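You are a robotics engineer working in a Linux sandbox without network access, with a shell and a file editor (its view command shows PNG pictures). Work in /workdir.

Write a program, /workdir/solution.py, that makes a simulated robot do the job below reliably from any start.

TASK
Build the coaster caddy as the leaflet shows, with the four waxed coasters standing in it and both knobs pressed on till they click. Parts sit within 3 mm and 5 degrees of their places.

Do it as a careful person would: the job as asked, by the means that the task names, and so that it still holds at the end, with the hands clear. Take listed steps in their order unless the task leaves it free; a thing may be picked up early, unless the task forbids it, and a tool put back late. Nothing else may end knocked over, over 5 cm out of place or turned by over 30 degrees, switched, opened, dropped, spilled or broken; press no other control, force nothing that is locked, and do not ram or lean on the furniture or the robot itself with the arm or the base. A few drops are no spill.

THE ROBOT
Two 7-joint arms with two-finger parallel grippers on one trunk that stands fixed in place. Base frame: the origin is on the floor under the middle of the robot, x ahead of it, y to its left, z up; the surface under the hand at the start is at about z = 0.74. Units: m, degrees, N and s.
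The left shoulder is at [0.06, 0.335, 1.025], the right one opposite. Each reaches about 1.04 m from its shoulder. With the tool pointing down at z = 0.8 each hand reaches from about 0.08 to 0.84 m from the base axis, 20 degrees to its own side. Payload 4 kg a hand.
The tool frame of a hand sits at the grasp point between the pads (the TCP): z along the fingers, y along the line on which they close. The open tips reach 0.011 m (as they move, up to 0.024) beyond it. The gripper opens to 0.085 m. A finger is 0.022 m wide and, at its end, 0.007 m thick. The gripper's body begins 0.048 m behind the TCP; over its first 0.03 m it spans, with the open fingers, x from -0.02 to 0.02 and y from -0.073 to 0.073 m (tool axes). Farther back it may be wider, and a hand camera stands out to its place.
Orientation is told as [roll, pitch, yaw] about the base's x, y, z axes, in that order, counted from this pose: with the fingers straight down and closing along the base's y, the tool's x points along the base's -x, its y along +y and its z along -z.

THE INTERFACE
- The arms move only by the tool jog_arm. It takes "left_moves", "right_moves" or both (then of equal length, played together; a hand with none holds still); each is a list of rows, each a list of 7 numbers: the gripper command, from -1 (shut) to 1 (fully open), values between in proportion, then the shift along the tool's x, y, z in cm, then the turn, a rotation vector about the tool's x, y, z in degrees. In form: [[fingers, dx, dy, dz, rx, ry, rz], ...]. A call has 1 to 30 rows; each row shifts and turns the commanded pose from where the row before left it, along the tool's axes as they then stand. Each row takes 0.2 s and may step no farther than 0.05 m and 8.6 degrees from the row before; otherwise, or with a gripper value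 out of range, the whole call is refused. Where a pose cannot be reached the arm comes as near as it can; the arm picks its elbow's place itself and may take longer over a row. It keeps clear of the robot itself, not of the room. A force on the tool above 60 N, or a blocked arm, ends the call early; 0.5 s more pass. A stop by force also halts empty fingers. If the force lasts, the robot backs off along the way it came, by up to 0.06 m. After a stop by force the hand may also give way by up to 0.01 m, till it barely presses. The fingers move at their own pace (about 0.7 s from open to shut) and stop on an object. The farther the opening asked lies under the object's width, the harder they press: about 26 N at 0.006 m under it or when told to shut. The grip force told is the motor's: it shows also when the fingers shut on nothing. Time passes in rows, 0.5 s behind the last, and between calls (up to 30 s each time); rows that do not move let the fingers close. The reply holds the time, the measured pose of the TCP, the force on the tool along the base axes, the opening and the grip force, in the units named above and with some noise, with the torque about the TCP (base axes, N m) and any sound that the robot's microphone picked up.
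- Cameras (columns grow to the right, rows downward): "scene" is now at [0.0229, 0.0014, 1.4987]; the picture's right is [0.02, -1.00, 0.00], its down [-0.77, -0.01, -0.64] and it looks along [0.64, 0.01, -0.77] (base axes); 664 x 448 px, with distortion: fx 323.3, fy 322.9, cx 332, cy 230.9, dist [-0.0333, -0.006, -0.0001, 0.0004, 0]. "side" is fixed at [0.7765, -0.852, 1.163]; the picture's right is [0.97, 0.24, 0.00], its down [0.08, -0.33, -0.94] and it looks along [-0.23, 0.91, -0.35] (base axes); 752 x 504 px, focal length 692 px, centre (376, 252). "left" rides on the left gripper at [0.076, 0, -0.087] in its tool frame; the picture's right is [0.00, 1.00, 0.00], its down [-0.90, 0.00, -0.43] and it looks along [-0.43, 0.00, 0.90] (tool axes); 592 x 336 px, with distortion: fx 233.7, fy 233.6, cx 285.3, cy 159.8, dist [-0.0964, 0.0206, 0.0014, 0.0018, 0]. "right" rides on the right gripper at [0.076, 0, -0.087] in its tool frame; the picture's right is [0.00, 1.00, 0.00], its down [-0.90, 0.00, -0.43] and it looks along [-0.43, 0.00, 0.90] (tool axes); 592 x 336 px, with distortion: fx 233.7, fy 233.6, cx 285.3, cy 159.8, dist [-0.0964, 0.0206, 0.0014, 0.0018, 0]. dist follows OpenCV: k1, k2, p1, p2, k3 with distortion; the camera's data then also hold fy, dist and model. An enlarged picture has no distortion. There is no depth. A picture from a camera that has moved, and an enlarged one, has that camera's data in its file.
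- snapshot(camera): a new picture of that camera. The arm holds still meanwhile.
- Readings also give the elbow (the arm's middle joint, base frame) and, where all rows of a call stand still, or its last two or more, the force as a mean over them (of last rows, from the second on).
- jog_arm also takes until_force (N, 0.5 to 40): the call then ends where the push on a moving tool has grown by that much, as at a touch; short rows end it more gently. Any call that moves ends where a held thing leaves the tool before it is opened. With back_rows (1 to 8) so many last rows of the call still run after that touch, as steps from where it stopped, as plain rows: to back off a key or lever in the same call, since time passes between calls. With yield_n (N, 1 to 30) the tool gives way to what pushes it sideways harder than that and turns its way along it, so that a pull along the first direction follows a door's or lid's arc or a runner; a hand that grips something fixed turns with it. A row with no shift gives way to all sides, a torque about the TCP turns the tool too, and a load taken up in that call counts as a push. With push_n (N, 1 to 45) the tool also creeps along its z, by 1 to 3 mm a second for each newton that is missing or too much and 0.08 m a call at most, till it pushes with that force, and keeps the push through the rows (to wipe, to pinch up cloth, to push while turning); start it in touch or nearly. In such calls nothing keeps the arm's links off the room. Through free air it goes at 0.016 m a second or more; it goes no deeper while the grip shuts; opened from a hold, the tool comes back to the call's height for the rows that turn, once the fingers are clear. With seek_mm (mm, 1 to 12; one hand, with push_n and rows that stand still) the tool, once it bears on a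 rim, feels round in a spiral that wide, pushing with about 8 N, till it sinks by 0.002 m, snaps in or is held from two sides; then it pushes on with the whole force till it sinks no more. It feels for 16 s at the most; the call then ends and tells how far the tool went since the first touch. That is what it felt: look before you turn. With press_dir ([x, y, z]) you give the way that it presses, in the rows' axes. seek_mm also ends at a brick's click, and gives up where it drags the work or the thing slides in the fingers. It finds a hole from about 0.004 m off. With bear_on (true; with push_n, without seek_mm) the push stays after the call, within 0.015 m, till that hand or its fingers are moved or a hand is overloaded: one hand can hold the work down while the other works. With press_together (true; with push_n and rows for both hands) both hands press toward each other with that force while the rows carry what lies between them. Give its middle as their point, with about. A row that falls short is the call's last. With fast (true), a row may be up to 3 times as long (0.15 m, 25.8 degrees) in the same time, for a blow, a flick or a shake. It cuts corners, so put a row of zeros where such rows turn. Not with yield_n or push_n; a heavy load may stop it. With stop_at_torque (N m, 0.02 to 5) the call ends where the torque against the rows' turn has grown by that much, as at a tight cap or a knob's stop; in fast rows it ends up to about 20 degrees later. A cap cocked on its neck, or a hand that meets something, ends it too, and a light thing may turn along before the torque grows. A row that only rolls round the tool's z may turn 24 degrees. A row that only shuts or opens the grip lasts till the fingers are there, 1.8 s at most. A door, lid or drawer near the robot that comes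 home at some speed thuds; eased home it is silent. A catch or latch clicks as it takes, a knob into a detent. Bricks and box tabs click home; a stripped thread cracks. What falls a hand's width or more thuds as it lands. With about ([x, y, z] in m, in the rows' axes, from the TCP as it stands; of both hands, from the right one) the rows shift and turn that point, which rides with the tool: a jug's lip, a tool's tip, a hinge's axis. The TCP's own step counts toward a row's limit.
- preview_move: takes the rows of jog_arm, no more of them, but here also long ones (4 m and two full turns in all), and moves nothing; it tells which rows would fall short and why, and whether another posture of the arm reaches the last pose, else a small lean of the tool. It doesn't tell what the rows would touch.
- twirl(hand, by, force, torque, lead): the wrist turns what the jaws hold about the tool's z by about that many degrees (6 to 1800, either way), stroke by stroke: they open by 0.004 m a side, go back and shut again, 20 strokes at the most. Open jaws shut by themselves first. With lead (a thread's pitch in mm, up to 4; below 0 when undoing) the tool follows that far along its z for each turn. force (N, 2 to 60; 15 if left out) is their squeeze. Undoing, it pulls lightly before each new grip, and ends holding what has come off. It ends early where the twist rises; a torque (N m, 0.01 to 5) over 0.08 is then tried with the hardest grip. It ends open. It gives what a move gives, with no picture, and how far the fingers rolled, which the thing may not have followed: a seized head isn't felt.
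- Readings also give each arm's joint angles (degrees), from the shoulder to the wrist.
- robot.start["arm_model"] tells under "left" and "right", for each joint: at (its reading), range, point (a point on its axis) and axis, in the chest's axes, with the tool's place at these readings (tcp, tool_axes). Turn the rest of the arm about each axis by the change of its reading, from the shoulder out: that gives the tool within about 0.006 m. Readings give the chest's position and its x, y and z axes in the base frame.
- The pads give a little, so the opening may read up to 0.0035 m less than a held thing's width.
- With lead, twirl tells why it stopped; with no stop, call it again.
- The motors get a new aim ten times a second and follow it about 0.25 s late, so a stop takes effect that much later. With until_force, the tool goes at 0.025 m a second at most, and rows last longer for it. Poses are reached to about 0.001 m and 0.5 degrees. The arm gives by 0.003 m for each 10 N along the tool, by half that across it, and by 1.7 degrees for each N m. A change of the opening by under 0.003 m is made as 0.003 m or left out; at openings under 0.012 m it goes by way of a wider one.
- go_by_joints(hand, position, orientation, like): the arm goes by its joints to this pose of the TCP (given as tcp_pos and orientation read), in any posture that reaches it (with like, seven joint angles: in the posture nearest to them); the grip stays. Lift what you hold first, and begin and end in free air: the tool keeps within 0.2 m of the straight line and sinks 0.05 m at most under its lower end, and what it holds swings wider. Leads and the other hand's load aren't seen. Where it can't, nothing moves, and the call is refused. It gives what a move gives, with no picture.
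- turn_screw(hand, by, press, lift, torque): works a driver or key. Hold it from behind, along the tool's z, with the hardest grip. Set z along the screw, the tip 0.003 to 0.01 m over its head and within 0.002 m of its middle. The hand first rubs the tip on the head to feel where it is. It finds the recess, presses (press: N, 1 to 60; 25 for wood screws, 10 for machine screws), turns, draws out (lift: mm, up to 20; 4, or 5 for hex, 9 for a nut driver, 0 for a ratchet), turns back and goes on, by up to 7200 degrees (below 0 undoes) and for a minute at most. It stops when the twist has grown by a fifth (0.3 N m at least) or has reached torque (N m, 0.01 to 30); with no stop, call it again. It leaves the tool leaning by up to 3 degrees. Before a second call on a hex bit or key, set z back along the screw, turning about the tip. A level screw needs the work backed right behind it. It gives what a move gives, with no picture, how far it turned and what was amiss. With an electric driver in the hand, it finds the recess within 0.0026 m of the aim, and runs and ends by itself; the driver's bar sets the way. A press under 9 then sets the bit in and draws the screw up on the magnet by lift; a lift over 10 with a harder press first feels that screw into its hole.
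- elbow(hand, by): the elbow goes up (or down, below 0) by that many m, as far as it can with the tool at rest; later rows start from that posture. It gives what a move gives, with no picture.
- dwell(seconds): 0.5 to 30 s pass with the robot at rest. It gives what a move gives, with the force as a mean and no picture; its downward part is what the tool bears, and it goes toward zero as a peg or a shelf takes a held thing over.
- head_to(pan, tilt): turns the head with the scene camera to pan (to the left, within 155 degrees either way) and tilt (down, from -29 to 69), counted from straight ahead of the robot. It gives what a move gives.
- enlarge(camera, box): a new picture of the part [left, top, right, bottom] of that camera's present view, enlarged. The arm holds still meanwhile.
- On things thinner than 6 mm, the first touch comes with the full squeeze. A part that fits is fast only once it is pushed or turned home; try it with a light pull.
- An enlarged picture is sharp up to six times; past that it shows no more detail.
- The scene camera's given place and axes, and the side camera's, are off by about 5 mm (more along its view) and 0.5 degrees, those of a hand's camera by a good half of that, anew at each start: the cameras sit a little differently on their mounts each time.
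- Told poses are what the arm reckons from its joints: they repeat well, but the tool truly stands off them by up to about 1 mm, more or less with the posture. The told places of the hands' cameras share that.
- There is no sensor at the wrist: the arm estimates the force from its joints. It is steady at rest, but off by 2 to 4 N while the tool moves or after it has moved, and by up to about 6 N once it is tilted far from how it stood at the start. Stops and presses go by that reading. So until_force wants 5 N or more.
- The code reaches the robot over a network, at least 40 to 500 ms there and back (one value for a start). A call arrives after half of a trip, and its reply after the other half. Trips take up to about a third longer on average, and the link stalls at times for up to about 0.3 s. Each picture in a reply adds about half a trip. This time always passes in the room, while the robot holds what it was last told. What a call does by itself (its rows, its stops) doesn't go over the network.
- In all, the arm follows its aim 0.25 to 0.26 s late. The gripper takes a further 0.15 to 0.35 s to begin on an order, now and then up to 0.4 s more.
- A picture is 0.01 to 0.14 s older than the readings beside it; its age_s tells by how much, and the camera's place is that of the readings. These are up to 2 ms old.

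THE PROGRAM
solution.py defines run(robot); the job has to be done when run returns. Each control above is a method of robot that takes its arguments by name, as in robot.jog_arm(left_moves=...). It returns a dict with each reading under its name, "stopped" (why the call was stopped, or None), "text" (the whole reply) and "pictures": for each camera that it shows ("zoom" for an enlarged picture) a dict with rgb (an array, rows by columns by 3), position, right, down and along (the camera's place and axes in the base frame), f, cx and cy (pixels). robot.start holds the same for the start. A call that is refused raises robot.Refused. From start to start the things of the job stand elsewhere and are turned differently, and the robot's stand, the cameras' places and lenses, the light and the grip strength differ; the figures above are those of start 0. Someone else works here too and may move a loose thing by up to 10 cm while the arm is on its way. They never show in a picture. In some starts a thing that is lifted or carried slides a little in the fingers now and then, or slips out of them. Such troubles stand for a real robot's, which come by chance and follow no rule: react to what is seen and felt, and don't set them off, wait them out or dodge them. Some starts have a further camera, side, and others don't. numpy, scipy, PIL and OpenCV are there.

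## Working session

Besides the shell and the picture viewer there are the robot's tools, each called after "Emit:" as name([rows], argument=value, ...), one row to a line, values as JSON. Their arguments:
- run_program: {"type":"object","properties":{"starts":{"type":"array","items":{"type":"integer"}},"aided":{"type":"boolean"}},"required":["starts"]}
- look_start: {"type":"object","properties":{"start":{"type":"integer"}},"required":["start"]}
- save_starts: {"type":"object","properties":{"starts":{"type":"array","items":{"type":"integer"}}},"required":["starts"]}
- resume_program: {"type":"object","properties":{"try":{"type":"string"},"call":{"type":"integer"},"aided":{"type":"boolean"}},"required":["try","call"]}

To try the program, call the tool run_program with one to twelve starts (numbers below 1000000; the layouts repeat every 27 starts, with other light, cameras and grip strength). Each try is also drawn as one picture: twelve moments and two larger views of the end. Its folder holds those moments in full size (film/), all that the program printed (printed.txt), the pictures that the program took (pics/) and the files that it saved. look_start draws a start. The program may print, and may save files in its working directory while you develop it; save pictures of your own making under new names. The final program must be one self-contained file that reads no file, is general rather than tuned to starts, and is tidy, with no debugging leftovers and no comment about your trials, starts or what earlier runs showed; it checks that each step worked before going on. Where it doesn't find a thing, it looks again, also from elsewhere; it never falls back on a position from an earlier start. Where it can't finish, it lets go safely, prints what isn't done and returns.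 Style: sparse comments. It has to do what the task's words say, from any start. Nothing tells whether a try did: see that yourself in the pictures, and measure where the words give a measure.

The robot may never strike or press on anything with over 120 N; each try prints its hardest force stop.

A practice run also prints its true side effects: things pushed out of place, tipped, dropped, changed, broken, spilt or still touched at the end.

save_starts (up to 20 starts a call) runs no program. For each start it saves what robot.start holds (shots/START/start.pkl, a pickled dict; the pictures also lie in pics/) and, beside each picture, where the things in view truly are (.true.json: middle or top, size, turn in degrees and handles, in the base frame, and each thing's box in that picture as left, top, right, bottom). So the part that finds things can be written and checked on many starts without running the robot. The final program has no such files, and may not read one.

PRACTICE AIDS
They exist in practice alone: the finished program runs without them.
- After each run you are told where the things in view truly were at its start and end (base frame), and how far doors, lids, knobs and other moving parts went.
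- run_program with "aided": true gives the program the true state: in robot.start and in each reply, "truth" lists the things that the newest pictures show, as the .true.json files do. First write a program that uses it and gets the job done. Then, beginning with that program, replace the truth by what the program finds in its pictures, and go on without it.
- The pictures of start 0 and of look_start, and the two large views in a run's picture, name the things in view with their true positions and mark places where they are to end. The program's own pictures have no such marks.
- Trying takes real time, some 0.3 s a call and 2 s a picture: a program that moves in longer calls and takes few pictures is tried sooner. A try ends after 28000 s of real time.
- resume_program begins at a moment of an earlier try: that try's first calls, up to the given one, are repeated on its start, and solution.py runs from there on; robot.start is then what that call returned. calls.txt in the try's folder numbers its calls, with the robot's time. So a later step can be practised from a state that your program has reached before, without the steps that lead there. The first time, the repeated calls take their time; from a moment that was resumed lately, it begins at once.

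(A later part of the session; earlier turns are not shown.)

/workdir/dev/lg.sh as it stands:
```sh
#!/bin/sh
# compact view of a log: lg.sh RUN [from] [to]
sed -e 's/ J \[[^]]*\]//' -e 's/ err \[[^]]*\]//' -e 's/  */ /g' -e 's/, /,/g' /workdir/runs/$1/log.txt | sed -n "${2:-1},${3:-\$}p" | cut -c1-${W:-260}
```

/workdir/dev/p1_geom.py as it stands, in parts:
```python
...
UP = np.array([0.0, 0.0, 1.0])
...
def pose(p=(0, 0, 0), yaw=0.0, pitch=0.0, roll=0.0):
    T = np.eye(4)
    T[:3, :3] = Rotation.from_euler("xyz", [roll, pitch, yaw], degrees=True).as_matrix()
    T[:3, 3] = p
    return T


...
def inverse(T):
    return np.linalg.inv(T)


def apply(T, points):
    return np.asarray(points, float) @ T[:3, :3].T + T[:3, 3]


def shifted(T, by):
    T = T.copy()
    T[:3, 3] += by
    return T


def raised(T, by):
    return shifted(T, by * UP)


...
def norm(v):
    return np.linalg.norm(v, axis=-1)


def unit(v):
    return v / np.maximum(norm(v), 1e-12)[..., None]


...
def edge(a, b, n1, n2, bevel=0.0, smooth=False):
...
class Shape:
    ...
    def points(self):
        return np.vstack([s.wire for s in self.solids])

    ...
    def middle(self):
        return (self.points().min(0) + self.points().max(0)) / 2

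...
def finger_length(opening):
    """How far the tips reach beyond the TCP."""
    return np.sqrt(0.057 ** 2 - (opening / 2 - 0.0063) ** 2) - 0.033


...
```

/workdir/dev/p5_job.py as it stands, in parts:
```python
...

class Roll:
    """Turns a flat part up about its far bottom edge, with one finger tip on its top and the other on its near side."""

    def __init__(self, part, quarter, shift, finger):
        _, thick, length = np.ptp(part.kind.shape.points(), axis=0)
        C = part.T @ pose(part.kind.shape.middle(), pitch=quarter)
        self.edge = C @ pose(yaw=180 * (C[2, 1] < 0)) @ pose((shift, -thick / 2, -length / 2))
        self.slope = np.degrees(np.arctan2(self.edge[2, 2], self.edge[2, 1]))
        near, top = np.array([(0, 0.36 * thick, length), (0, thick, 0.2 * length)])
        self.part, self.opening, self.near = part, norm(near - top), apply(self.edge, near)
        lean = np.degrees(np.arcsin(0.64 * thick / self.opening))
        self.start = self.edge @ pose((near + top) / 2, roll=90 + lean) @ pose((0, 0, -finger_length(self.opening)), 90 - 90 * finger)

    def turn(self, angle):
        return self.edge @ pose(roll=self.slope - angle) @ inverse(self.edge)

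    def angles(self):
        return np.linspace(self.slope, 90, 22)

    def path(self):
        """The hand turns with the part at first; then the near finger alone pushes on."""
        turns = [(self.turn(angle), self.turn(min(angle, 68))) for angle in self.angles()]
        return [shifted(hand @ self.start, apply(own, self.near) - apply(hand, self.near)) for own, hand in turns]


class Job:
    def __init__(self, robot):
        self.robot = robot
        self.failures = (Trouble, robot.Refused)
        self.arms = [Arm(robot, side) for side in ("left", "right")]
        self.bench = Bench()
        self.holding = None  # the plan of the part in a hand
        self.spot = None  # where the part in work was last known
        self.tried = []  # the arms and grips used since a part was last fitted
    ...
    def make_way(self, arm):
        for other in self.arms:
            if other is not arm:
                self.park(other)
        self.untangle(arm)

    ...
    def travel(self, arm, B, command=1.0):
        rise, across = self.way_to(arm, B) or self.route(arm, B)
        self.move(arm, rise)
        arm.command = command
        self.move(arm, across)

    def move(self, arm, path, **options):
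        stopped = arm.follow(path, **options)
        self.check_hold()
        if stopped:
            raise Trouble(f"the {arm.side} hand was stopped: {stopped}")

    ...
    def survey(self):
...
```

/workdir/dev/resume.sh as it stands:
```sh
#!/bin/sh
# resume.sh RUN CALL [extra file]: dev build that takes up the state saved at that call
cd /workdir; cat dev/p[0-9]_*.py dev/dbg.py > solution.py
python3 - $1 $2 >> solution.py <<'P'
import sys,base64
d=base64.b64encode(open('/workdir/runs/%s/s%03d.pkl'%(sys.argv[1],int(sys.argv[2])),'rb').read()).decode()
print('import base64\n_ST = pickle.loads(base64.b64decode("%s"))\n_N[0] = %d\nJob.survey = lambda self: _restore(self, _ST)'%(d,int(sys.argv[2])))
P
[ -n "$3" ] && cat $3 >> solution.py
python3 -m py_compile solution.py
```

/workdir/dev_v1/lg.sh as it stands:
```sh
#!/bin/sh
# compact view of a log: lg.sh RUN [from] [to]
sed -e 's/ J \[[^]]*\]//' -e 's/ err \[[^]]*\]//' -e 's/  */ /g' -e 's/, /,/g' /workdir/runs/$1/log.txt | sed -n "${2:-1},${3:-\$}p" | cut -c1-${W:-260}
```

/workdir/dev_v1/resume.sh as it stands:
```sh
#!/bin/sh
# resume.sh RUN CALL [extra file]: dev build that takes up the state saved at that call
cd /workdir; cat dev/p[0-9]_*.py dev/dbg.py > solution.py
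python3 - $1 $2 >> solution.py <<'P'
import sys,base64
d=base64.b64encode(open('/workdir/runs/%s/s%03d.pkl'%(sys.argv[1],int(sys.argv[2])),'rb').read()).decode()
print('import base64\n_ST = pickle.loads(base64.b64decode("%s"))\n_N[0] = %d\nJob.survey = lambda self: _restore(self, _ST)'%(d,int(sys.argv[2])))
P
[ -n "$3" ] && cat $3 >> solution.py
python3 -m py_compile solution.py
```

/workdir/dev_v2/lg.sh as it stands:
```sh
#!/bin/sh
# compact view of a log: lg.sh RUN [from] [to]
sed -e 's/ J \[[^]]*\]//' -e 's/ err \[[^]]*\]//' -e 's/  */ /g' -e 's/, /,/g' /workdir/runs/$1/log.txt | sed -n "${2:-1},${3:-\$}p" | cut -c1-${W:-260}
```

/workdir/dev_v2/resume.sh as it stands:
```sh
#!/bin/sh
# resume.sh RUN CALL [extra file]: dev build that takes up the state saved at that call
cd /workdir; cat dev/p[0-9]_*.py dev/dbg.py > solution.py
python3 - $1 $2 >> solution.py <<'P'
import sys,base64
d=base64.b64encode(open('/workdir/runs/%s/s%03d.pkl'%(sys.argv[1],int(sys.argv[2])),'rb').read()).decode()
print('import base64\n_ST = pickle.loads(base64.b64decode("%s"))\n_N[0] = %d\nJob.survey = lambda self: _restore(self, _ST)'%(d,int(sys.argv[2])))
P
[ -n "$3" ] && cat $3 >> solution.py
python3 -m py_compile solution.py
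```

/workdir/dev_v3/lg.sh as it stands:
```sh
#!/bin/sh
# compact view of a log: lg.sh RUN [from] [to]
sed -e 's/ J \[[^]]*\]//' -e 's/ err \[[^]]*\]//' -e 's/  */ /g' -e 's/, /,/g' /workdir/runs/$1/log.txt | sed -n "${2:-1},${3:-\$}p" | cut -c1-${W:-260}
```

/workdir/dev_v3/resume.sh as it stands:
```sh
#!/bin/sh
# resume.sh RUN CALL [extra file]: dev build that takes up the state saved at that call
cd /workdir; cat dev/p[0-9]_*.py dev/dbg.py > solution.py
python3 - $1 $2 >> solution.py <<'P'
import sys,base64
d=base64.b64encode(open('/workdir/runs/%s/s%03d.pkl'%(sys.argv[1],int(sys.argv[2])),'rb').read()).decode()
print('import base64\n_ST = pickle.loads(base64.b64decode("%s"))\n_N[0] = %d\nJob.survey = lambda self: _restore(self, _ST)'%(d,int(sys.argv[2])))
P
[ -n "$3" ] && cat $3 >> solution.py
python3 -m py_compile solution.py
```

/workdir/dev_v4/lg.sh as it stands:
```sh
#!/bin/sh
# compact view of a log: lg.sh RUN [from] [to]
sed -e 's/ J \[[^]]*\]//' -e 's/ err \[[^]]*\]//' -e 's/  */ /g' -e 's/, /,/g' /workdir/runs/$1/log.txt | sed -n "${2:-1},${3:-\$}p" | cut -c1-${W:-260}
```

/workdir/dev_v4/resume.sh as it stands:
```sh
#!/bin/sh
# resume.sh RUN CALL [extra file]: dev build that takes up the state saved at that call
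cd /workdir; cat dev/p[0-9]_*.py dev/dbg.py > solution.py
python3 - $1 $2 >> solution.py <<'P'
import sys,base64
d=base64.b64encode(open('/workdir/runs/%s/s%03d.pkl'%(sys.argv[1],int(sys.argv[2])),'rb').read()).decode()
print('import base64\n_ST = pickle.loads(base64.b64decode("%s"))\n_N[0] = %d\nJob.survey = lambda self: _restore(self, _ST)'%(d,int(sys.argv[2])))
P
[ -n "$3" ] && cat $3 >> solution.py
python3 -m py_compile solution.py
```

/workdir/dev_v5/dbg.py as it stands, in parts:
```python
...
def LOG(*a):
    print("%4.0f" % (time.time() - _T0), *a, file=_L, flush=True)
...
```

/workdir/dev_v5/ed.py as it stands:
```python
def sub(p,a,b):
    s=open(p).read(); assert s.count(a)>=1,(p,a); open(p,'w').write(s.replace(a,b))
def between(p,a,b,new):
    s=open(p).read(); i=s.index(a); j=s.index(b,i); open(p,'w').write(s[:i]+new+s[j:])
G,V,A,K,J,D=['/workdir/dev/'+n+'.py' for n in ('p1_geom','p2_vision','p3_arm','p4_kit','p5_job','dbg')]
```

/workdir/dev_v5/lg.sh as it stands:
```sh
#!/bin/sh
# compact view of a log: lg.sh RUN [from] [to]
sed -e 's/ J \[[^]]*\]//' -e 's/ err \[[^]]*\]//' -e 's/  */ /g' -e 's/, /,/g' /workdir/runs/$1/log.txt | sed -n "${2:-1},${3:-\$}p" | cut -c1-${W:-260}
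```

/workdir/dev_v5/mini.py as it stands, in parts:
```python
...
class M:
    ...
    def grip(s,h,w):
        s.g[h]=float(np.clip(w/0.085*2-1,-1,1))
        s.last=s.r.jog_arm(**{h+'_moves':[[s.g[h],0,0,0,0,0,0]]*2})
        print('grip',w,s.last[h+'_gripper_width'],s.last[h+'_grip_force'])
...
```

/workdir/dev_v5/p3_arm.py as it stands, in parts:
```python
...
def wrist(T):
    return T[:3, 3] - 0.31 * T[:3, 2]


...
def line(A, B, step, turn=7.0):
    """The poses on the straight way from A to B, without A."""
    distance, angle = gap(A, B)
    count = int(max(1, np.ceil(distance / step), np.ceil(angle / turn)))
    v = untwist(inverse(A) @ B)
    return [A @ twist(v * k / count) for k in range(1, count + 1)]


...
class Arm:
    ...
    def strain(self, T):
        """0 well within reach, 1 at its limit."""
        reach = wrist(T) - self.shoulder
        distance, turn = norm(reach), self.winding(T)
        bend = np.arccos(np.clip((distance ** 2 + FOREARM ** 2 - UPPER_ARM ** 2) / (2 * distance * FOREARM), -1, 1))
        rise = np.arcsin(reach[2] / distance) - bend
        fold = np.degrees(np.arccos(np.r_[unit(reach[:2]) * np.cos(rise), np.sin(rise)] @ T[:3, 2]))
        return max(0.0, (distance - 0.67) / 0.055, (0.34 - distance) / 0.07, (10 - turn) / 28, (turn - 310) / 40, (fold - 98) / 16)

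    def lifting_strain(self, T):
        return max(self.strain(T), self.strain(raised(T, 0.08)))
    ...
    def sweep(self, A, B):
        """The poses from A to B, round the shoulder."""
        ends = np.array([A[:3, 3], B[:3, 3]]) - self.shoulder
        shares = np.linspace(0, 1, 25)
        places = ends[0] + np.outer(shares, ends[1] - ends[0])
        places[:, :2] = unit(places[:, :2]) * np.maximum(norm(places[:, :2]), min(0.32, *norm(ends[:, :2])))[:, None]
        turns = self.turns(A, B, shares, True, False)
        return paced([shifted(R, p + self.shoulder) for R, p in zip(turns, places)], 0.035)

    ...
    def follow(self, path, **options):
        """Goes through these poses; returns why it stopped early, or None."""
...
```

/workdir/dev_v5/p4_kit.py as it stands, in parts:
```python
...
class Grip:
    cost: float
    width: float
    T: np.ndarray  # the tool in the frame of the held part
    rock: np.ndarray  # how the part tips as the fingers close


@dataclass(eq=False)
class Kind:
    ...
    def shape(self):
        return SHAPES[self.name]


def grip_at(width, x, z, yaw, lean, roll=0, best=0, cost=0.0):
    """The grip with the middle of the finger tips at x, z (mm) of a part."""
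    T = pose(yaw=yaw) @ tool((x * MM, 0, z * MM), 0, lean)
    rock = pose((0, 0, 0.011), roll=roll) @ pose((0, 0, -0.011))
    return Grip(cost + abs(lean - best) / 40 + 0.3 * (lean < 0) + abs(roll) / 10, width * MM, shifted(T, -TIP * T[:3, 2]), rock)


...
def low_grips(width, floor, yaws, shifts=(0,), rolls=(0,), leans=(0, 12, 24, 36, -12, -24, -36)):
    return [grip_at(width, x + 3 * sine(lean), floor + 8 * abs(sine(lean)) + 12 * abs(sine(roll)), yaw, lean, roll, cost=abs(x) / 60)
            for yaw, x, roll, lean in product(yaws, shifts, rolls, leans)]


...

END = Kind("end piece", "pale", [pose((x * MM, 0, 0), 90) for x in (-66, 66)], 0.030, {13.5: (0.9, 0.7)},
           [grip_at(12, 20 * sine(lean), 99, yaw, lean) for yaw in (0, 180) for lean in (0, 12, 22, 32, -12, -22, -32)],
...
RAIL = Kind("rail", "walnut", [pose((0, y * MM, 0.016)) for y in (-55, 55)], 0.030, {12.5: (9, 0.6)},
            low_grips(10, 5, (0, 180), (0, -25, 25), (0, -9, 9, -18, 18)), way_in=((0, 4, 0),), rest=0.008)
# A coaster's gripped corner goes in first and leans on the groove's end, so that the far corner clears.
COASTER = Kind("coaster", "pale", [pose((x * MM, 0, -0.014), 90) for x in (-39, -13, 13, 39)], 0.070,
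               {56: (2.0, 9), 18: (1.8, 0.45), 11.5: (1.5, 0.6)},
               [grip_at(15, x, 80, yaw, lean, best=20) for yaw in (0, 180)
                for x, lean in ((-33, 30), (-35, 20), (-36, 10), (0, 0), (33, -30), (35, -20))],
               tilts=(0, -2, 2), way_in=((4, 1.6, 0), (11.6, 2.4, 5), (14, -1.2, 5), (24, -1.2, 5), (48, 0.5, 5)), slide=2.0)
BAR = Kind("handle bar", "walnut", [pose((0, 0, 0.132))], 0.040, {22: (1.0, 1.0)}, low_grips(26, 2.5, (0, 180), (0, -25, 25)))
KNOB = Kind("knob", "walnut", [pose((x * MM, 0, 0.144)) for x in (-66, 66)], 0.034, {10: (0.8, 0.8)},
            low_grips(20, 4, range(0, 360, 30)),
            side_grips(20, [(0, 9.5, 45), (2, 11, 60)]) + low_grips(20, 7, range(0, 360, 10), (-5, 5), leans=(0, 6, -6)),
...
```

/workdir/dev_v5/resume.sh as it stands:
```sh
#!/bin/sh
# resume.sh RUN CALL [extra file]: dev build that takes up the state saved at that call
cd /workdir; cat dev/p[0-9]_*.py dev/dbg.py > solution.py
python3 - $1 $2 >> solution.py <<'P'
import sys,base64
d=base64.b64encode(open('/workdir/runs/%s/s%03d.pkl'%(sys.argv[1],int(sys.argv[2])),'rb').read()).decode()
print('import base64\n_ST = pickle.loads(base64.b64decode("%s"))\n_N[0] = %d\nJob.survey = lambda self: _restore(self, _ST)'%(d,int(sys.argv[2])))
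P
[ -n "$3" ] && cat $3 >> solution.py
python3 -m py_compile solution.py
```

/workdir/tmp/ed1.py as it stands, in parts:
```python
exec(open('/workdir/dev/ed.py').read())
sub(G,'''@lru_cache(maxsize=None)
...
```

View /workdir/tmp/o.png

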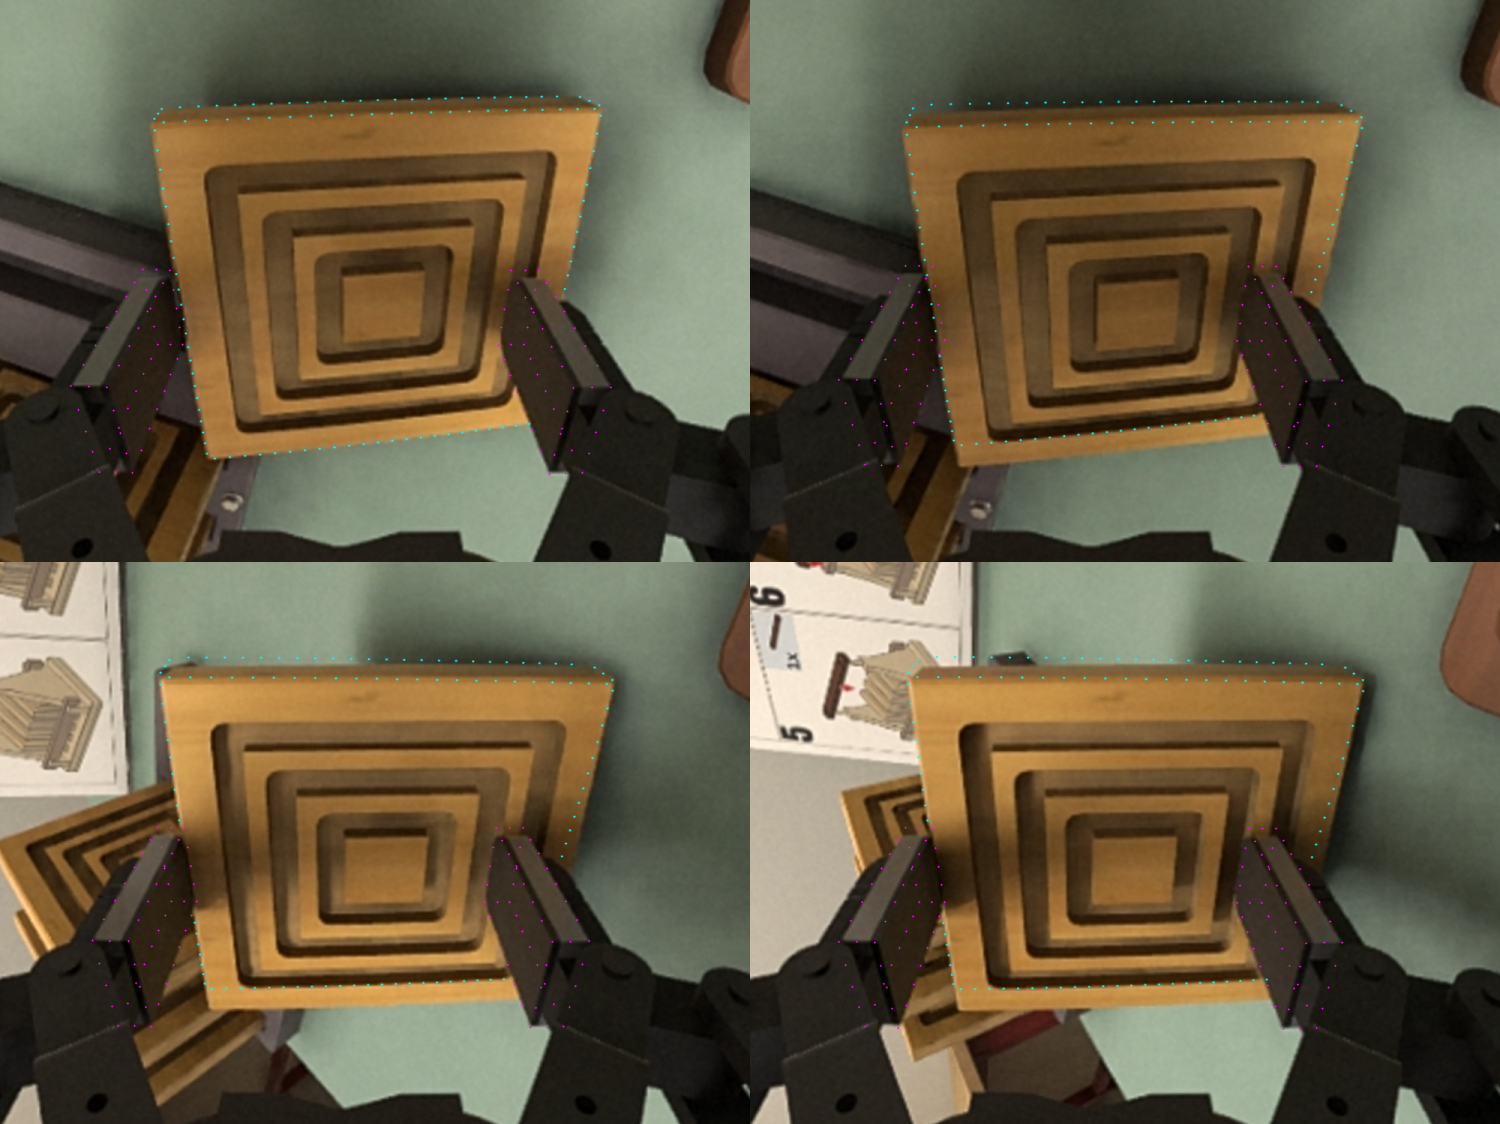

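```bash
cd /workdir && cat > tmp/e3.py <<'E'

def _tr(self, arm, name="coaster"):
    r = self.robot.snapshot(camera=arm.side)
    LOG("   TRUTH", [(t["centre"], t["yaw"], t["tilt"]) for t in r["truth"] if name in t["name"] and "leaflet" not in t["name"] and norm(t["centre"] - arm.T[:3, 3]) < 0.085])
def _roll(self, arm, roll, sink=0.0025):
    up, back = roll.edge[:3, 1], roll.edge[:3, 2]
    ahead = -unit(back * (1, 1, 0))
    over = shifted(roll.start, 0.005 * back + 0.003 * up)
    self.make_way(arm)
    self.travel(arm, raised(over, 0.04))
    arm.grip(roll.opening + 0.002)
    self.move(arm, line(arm.aim, over, 0.005), until_force=8)
    self.move(arm, line(over, shifted(roll.start, 0.002 * up), 0.002))
    arm.follow(line(arm.aim, raised(roll.start, -sink), 0.001))
    arm.grip(roll.opening - 0.003)
    d = 0.0
    at = lambda a: shifted(roll.turn(a) @ roll.start, d * ahead - sink * UP)
    P = []
    for a in np.linspace(roll.slope, 40, 10)[1:]:
        d += 0.001; P.append(at(a))
    arm.follow(P); _tr(self, arm)
    last = 40
    for goal in (68, 71, 74, 77, 80):
        arm.follow([at(a) for a in np.linspace(last, goal, int((goal - last) / 3) + 1)[1:]]); last = goal
        LOG("angle", goal); _tr(self, arm)
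        d += 0.006
        arm.follow(line(arm.aim, at(goal), 0.002)); _tr(self, arm)
def _build(self):
    self.survey()
    part = [p for p in self.bench.loose if p.stray][0]
    _roll(self, self.arms[0], Roll(part, 0, 0, -1))
Job.build = _build
Job.finish = lambda s: 0
E
dev/resume.sh 029_start18 169 tmp/e3.py
```

```text
(no output)
```

Emit:
resume_program(try="029_start18", call=169, aided=true)

```text
start 18: the program ran to its end; ended at 347 s after 33 calls; force stops 0; side effects: caddy coaster3 is still touched; picture: runs/033_start18/film.png
truly, at the start (base frame, m): caddy base middle [0.453, -0.138, 0.75], turned -95.0 degrees; waxed coaster middle [0.435, 0.199, 0.792], turned 0.0 degrees; waxed coaster middle [0.435, 0.153, 0.792], turned 0.0 degrees; waxed coaster middle [0.435, 0.107, 0.792], turned 0.0 degrees; waxed coaster middle [0.435, 0.061, 0.792], turned 0.0 degrees; caddy end piece middle [0.435, -0.273, 0.83], turned -90.0 degrees; caddy rail middle [0.26, 0.117, 0.751], turned -96.0 degrees; caddy end piece middle [0.435, -0.337, 0.83], turned -90.0 degrees; caddy rail middle [0.326, 0.063, 0.751], turned -106.0 degrees; caddy handle bar middle [0.299, -0.123, 0.746], turned 97.0 degrees; caddy knob middle [0.305, -0.301, 0.751], turned 71.0 degrees; caddy knob middle [0.556, -0.332, 0.751], turned 2.0 degrees; red hose plug middle [0.395, -0.478, 0.747], turned -90.0 degrees; coaster caddy leaflet middle [0.65, -0.045, 0.873], turned -90.0 degrees; red hose plug middle [0.395, -0.532, 0.747], turned -90.0 degrees; red trainer hose middle [0.303, -0.543, 0.744]
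truly, at the end (base frame, m): caddy base middle [0.448, -0.164, 0.75], turned -93.0 degrees; waxed coaster middle [0.435, 0.199, 0.792], turned 0.0 degrees; waxed coaster middle [0.435, 0.153, 0.792], turned 0.0 degrees; waxed coaster middle [0.435, 0.107, 0.792], turned 0.0 degrees; waxed coaster middle [0.3, 0.011, 0.787], turned -166.0 degrees; caddy end piece middle [0.452, -0.099, 0.831], turned -93.0 degrees; caddy rail middle [0.394, -0.162, 0.787], turned -93.0 degrees; caddy end piece middle [0.445, -0.231, 0.831], turned -93.0 degrees; caddy rail middle [0.503, -0.168, 0.787], turned -93.0 degrees; caddy handle bar middle [0.299, -0.123, 0.746], turned 97.0 degrees; caddy knob middle [0.305, -0.301, 0.751], turned 71.0 degrees; caddy knob middle [0.556, -0.332, 0.751], turned 2.0 degrees; coaster caddy leaflet middle [0.65, -0.045, 0.873], turned -90.0 degrees; green trainer hose middle [0.303, -0.655, 0.744]; red trainer hose middle [0.303, -0.543, 0.744]; green hose plug middle [0.395, -0.644, 0.747], turned -90.0 degrees
```

```bash
cd /workdir && W=200 dev/lg.sh 033_start18 | grep -v -E "fit check|snapshot|FINAL" | cut -c1-200 | sed -n '7,50p'
```

```text
 19 #176 t326 l 5 [0.3635,0.0279,0.778] [-8.5,0.1,104.4] F [-0.7,0.3,2.6] w 0.0792 
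 21 #177 t328 l 2 [0.3648,0.0269,0.7799] [-8.3,-0.1,104.2] F [-2.4,1.7,7.8] w 0.0731 
 24 #178 t330 l 9 [0.3357,0.0198,0.7966] [-32.5,0.3,103.8] F [1.3,0.0,5.9] w 0.0728 
 25 TRUTH [([0.338,0.021,0.775],-166.0,39)]
 28 #180 t333 l 9 [0.3069,0.0134,0.8037] [-61.2,0.0,104.4] F [2.9,0.8,6.3] w 0.0728 
 28 angle 68
 30 TRUTH [([0.319,0.016,0.786],-166.0,67)]
 32 #182 t335 l 4 [0.3025,0.0124,0.8039] [-61.8,0.0,104.4] F [1.9,2.4,4.4] w 0.0725 STOP stopped in row 4 (left hand): the held thing left the tool; the commanded pose is now the measured one
 33 TRUTH [([0.315,0.016,0.786],-166.0,68)]
 34 #184 t336 l 1 [0.2989,0.0117,0.8037] [-64.3,0.0,104.5] F [3.3,-0.1,7.7] w 0.0728 
 34 angle 71
 35 TRUTH [([0.313,0.015,0.786],-165.0,71)]
 37 #186 t337 l 4 [0.2934,0.01,0.8042] [-64.7,0.1,104.7] F [4.8,1.2,12.1] w 0.0737 
 38 TRUTH [([0.31,0.014,0.787],-165.0,74)]
 39 #188 t338 l 1 [0.2891,0.0088,0.8036] [-66.9,0.2,104.4] F [3.9,1.6,15.9] w 0.0739 
 39 angle 74
 40 TRUTH [([0.306,0.013,0.787],-165.0,78)]
 41 #190 t340 l 4 [0.2829,0.0073,0.8038] [-67.3,0.3,104.4] F [5.2,1.4,20.8] w 0.0748 
 42 TRUTH [([0.303,0.012,0.787],-165.0,82)]
 44 #192 t342 l 1 [0.2789,0.0065,0.8016] [-70.2,-0.1,104.0] F [0.1,1.1,18.2] w 0.0768 
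 44 angle 77
 45 TRUTH [([0.3,0.012,0.787],-166.0,85)]
 47 #194 t343 l 3 [0.2775,0.006,0.8013] [-70.2,0.1,104.1] F [-1.3,2.3,20.7] w 0.0771 
 48 TRUTH [([0.3,0.011,0.787],-166.0,86)]
 49 #196 t344 l 1 [0.2775,0.0059,0.8013] [-70.2,0.1,104.1] F [-1.2,2.1,20.7] w 0.0771 left hand out of reach,approached as far as the arm can: row 1 (row 1: the arm would meet the robot's body; short 
 49 angle 80
 50 TRUTH [([0.3,0.011,0.787],-166.0,86)]
 51 #198 t346 l 7 [0.2775,0.0059,0.8013] [-70.2,0.1,104.1] F [-1.2,2.1,20.7] w 0.0771 
 52 TRUTH [([0.3,0.011,0.787],-166.0,87)]
 56 end
```

```bash
cd /workdir && grep -E "#(68|69|70|73|74|75) |#1(0[5-9]|1[0-9]) " runs/028_start21/log.txt | cut -c1-420
```

```text
 136   #68 t116 l 1  [0.1308, 0.7499, 1.0805] [-0.1, -0.2, 129.7] F [0.5, 1.3, -0.8] w 0.0852 J [-40  21  60  83 -18  86 150]  
 141   #69 t124 l 27  [0.2498, -0.0038, 0.8912] [-2.7, 34.5, 140.7] F [-0.6, 0.9, -0.1] w 0.0852 J [ -60  -23 -122  139   24   -2  -54]  
 146   #70 t130 l 7  [0.2869, -0.2309, 0.832] [-0.4, 44.8, 145.2] F [-0.8, 1.0, 0.1] w 0.0852 J [ -90  -44 -166  108  -82  -23   40]  
 150   #73 t133 l 4  [0.289, -0.2318, 0.8323] [-0.3, 44.9, 144.6] F [-1.0, -0.3, 0.9] w 0.0463 J [ -90  -44 -166  108  -80  -22   39]  
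 153   #74 t137 l 14 {'until_force': 10} [0.289, -0.2318, 0.7649] [0.2, 45.1, 145.1] F [-0.7, 0.8, 1.2] w 0.0463 J [ -91  -53 -167  108  -62  -25   17]  
 154   #75 t138 l 2  [0.289, -0.2318, 0.7652] [0.3, 45.1, 145.1] F [-0.8, 0.8, 1.2] w 0.03 J [ -91  -53 -167  108  -62  -25   17]  
 200   #105 preview left hand would fall short: row 18, 19, 20, 21, 22, 23, 24, 25, 26, 27 (row 18: joint 3, 5 at its end (1 is at the shoulder); short by 0.004 m and 4.0 degrees; 
 201   #106 preview left hand would fall short: row 18, 19, 20, 21, 22, 23, 24, 25, 26, 27 (row 18: joint 3, 5 at its end (1 is at the shoulder); short by 0.004 m and 3.0 degrees; 
 202   #107 preview left hand would fall short: row 19, 20, 21, 22, 23, 24, 25, 26, 27 (row 19: joint 3, 5 at its end (1 is at the shoulder); short by 0.008 m and 9.0 degrees; anot
 203   #108 t160 l 1  [0.2788, -0.2168, 0.7999] [1.2, 45.1, 144.2] F [-0.7, -5.9, -1.1] w 0.0307 J [ -92  -47 -169  113  -61  -26   18]  
 204   #109 t161 l 2  [0.279, -0.2158, 0.82] [1.0, 45.2, 144.4] F [-0.7, -4.5, -0.2] w 0.0307 J [ -92  -44 -169  113  -66  -25   25]  
 205   #110 t162 l 17  [0.3063, -0.1488, 0.8695] [1.1, 38.4, 146.5] F [-0.8, -0.1, -0.2] w 0.0 J [ -87  -34 -152  118  -91   -7   54] STOP stopped in row 3 (left hand): the held thing left the tool; the commanded pose is now the measured one
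 206   #111 snapshot left
 207   #112 snapshot right
 207   #113 snapshot scene
```

```bash
cd /workdir
cat > tmp/ed2.py <<'E'
exec(open('/workdir/dev/ed.py').read())
# arm
sub(A,'''        return max(0.0, (distance - 0.67) / 0.055, (0.34 - distance) / 0.07, (10 - turn) / 28, (turn - 310) / 40, (fold - 98) / 16)
''','''        return max(0.0, (distance - 0.67) / 0.055, (0.34 - distance) / 0.07, (10 - turn) / 28, (turn - 310) / 40,
                   (fold - 98) / 16, (25 - fold) / 25)
''')
sub(A,'''        ends = np.array([A[:3, 3], B[:3, 3]]) - self.shoulder
''','''        ends = np.array([wrist(A), wrist(B)]) - self.shoulder
''')
sub(A,'''shifted(R, p + self.shoulder) for R, p in zip(turns, places)''','''shifted(R, p + self.shoulder - wrist(R)) for R, p in zip(turns, places)''')
# grips
sub(K,'''    rock: np.ndarray  # how the part tips as the fingers close
''','''    rock: np.ndarray  # how the part tips as the fingers close
    down: np.ndarray = field(default_factory=pose)  # how the part is turned when it is set down
''')
sub(K,'''END = Kind(''','''def lying(grips, *ways):
    """The same grips from above on a part that lies in these ways."""
    return [replace(grip, T=inverse(way) @ grip.T, down=way) for way in ways for grip in grips]


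END = Kind(''')
sub(K,'''(0, -9, 9, -18, 18)), way_in=((0, 4, 0),), rest=0.008)''','''(0, -9, 9, -18, 18)),
            lying(low_grips(22, 2, (0, 180), (0, -40, 40), (0, -9, 9)), *(pose((0, s * 0.011, 0.005), roll=s * 90) for s in (1, -1))),
            way_in=((0, 4, 0),), rest=0.008)''')
sub(K,'''                for x, lean in ((-33, 30), (-35, 20), (-36, 10), (0, 0), (33, -30), (35, -20))],
''','''                for x, lean in ((-33, 30), (-35, 20), (-36, 10), (0, 0), (33, -30), (35, -20))],
               lying([grip_at(15, x, 81, yaw, lean, cost=0.3) for yaw in (0, 180) for x, lean in
                      ((0, 0), (-25, 0), (25, 0), (-35, 20), (35, -20), (-34, 45), (34, -45))],
                     *(pose((0, 0, 0.0475), pitch=a) @ pose((0, 0, -0.0475)) for a in (0, 90, 180, 270))),
''')
# roll
between(J,'class Roll:','class Job:','''class Roll:
    """Turns a flat part up about its far bottom edge, with one finger tip on its top and the other on its near side."""
    STEEP = 73  # from here on its foot no longer skids

    def __init__(self, part, quarter, shift, finger):
        _, thick, length = np.ptp(part.kind.shape.points(), axis=0)
        C = part.T @ pose(part.kind.shape.middle(), pitch=quarter)
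        self.edge = C @ pose(yaw=180 * (C[2, 1] < 0)) @ pose((shift, -thick / 2, -length / 2))
        self.slope = np.degrees(np.arctan2(self.edge[2, 2], self.edge[2, 1]))
        near, top = np.array([(0, 0.36 * thick, length), (0, thick, 0.2 * length)])
        self.part, self.opening, self.near = part, norm(near - top), apply(self.edge, near)
        lean = np.degrees(np.arcsin(0.64 * thick / self.opening))
        self.start = self.edge @ pose((near + top) / 2, roll=90 + lean) @ pose((0, 0, -finger_length(self.opening)), 90 - 90 * finger)
        self.over = shifted(self.start, self.edge[:3, :3] @ (0, 0.003, 0.005))

    def turn(self, angle):
        """At first it is pushed along too, which keeps it against the near finger."""
        ahead = np.cross(self.edge[:3, 0], UP) * np.interp(angle - self.slope, (0, 30), (0, -0.009))
        return shifted(self.edge @ pose(roll=self.slope - angle) @ inverse(self.edge), ahead)

    def hand(self, angle):
        own, hand = self.turn(angle), self.turn(min(angle, self.STEEP))
        return shifted(hand @ self.start, apply(own, self.near) - apply(hand, self.near))

    def path(self):
        return [self.hand(angle) for angle in np.linspace(self.slope, self.STEEP, 20)], [self.hand(angle) for angle in (78, 82, 86, 91)]


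''')
E
cat dev/ed.py; python3 tmp/ed2.py
```

```text
def sub(p,a,b):
    s=open(p).read(); assert s.count(a)>=1,(p,a); open(p,'w').write(s.replace(a,b))
def between(p,a,b,new):
    s=open(p).read(); i=s.index(a); j=s.index(b,i); open(p,'w').write(s[:i]+new+s[j:])
G,V,A,K,J,D=['/workdir/dev/'+n+'.py' for n in ('p1_geom','p2_vision','p3_arm','p4_kit','p5_job','dbg')]
```

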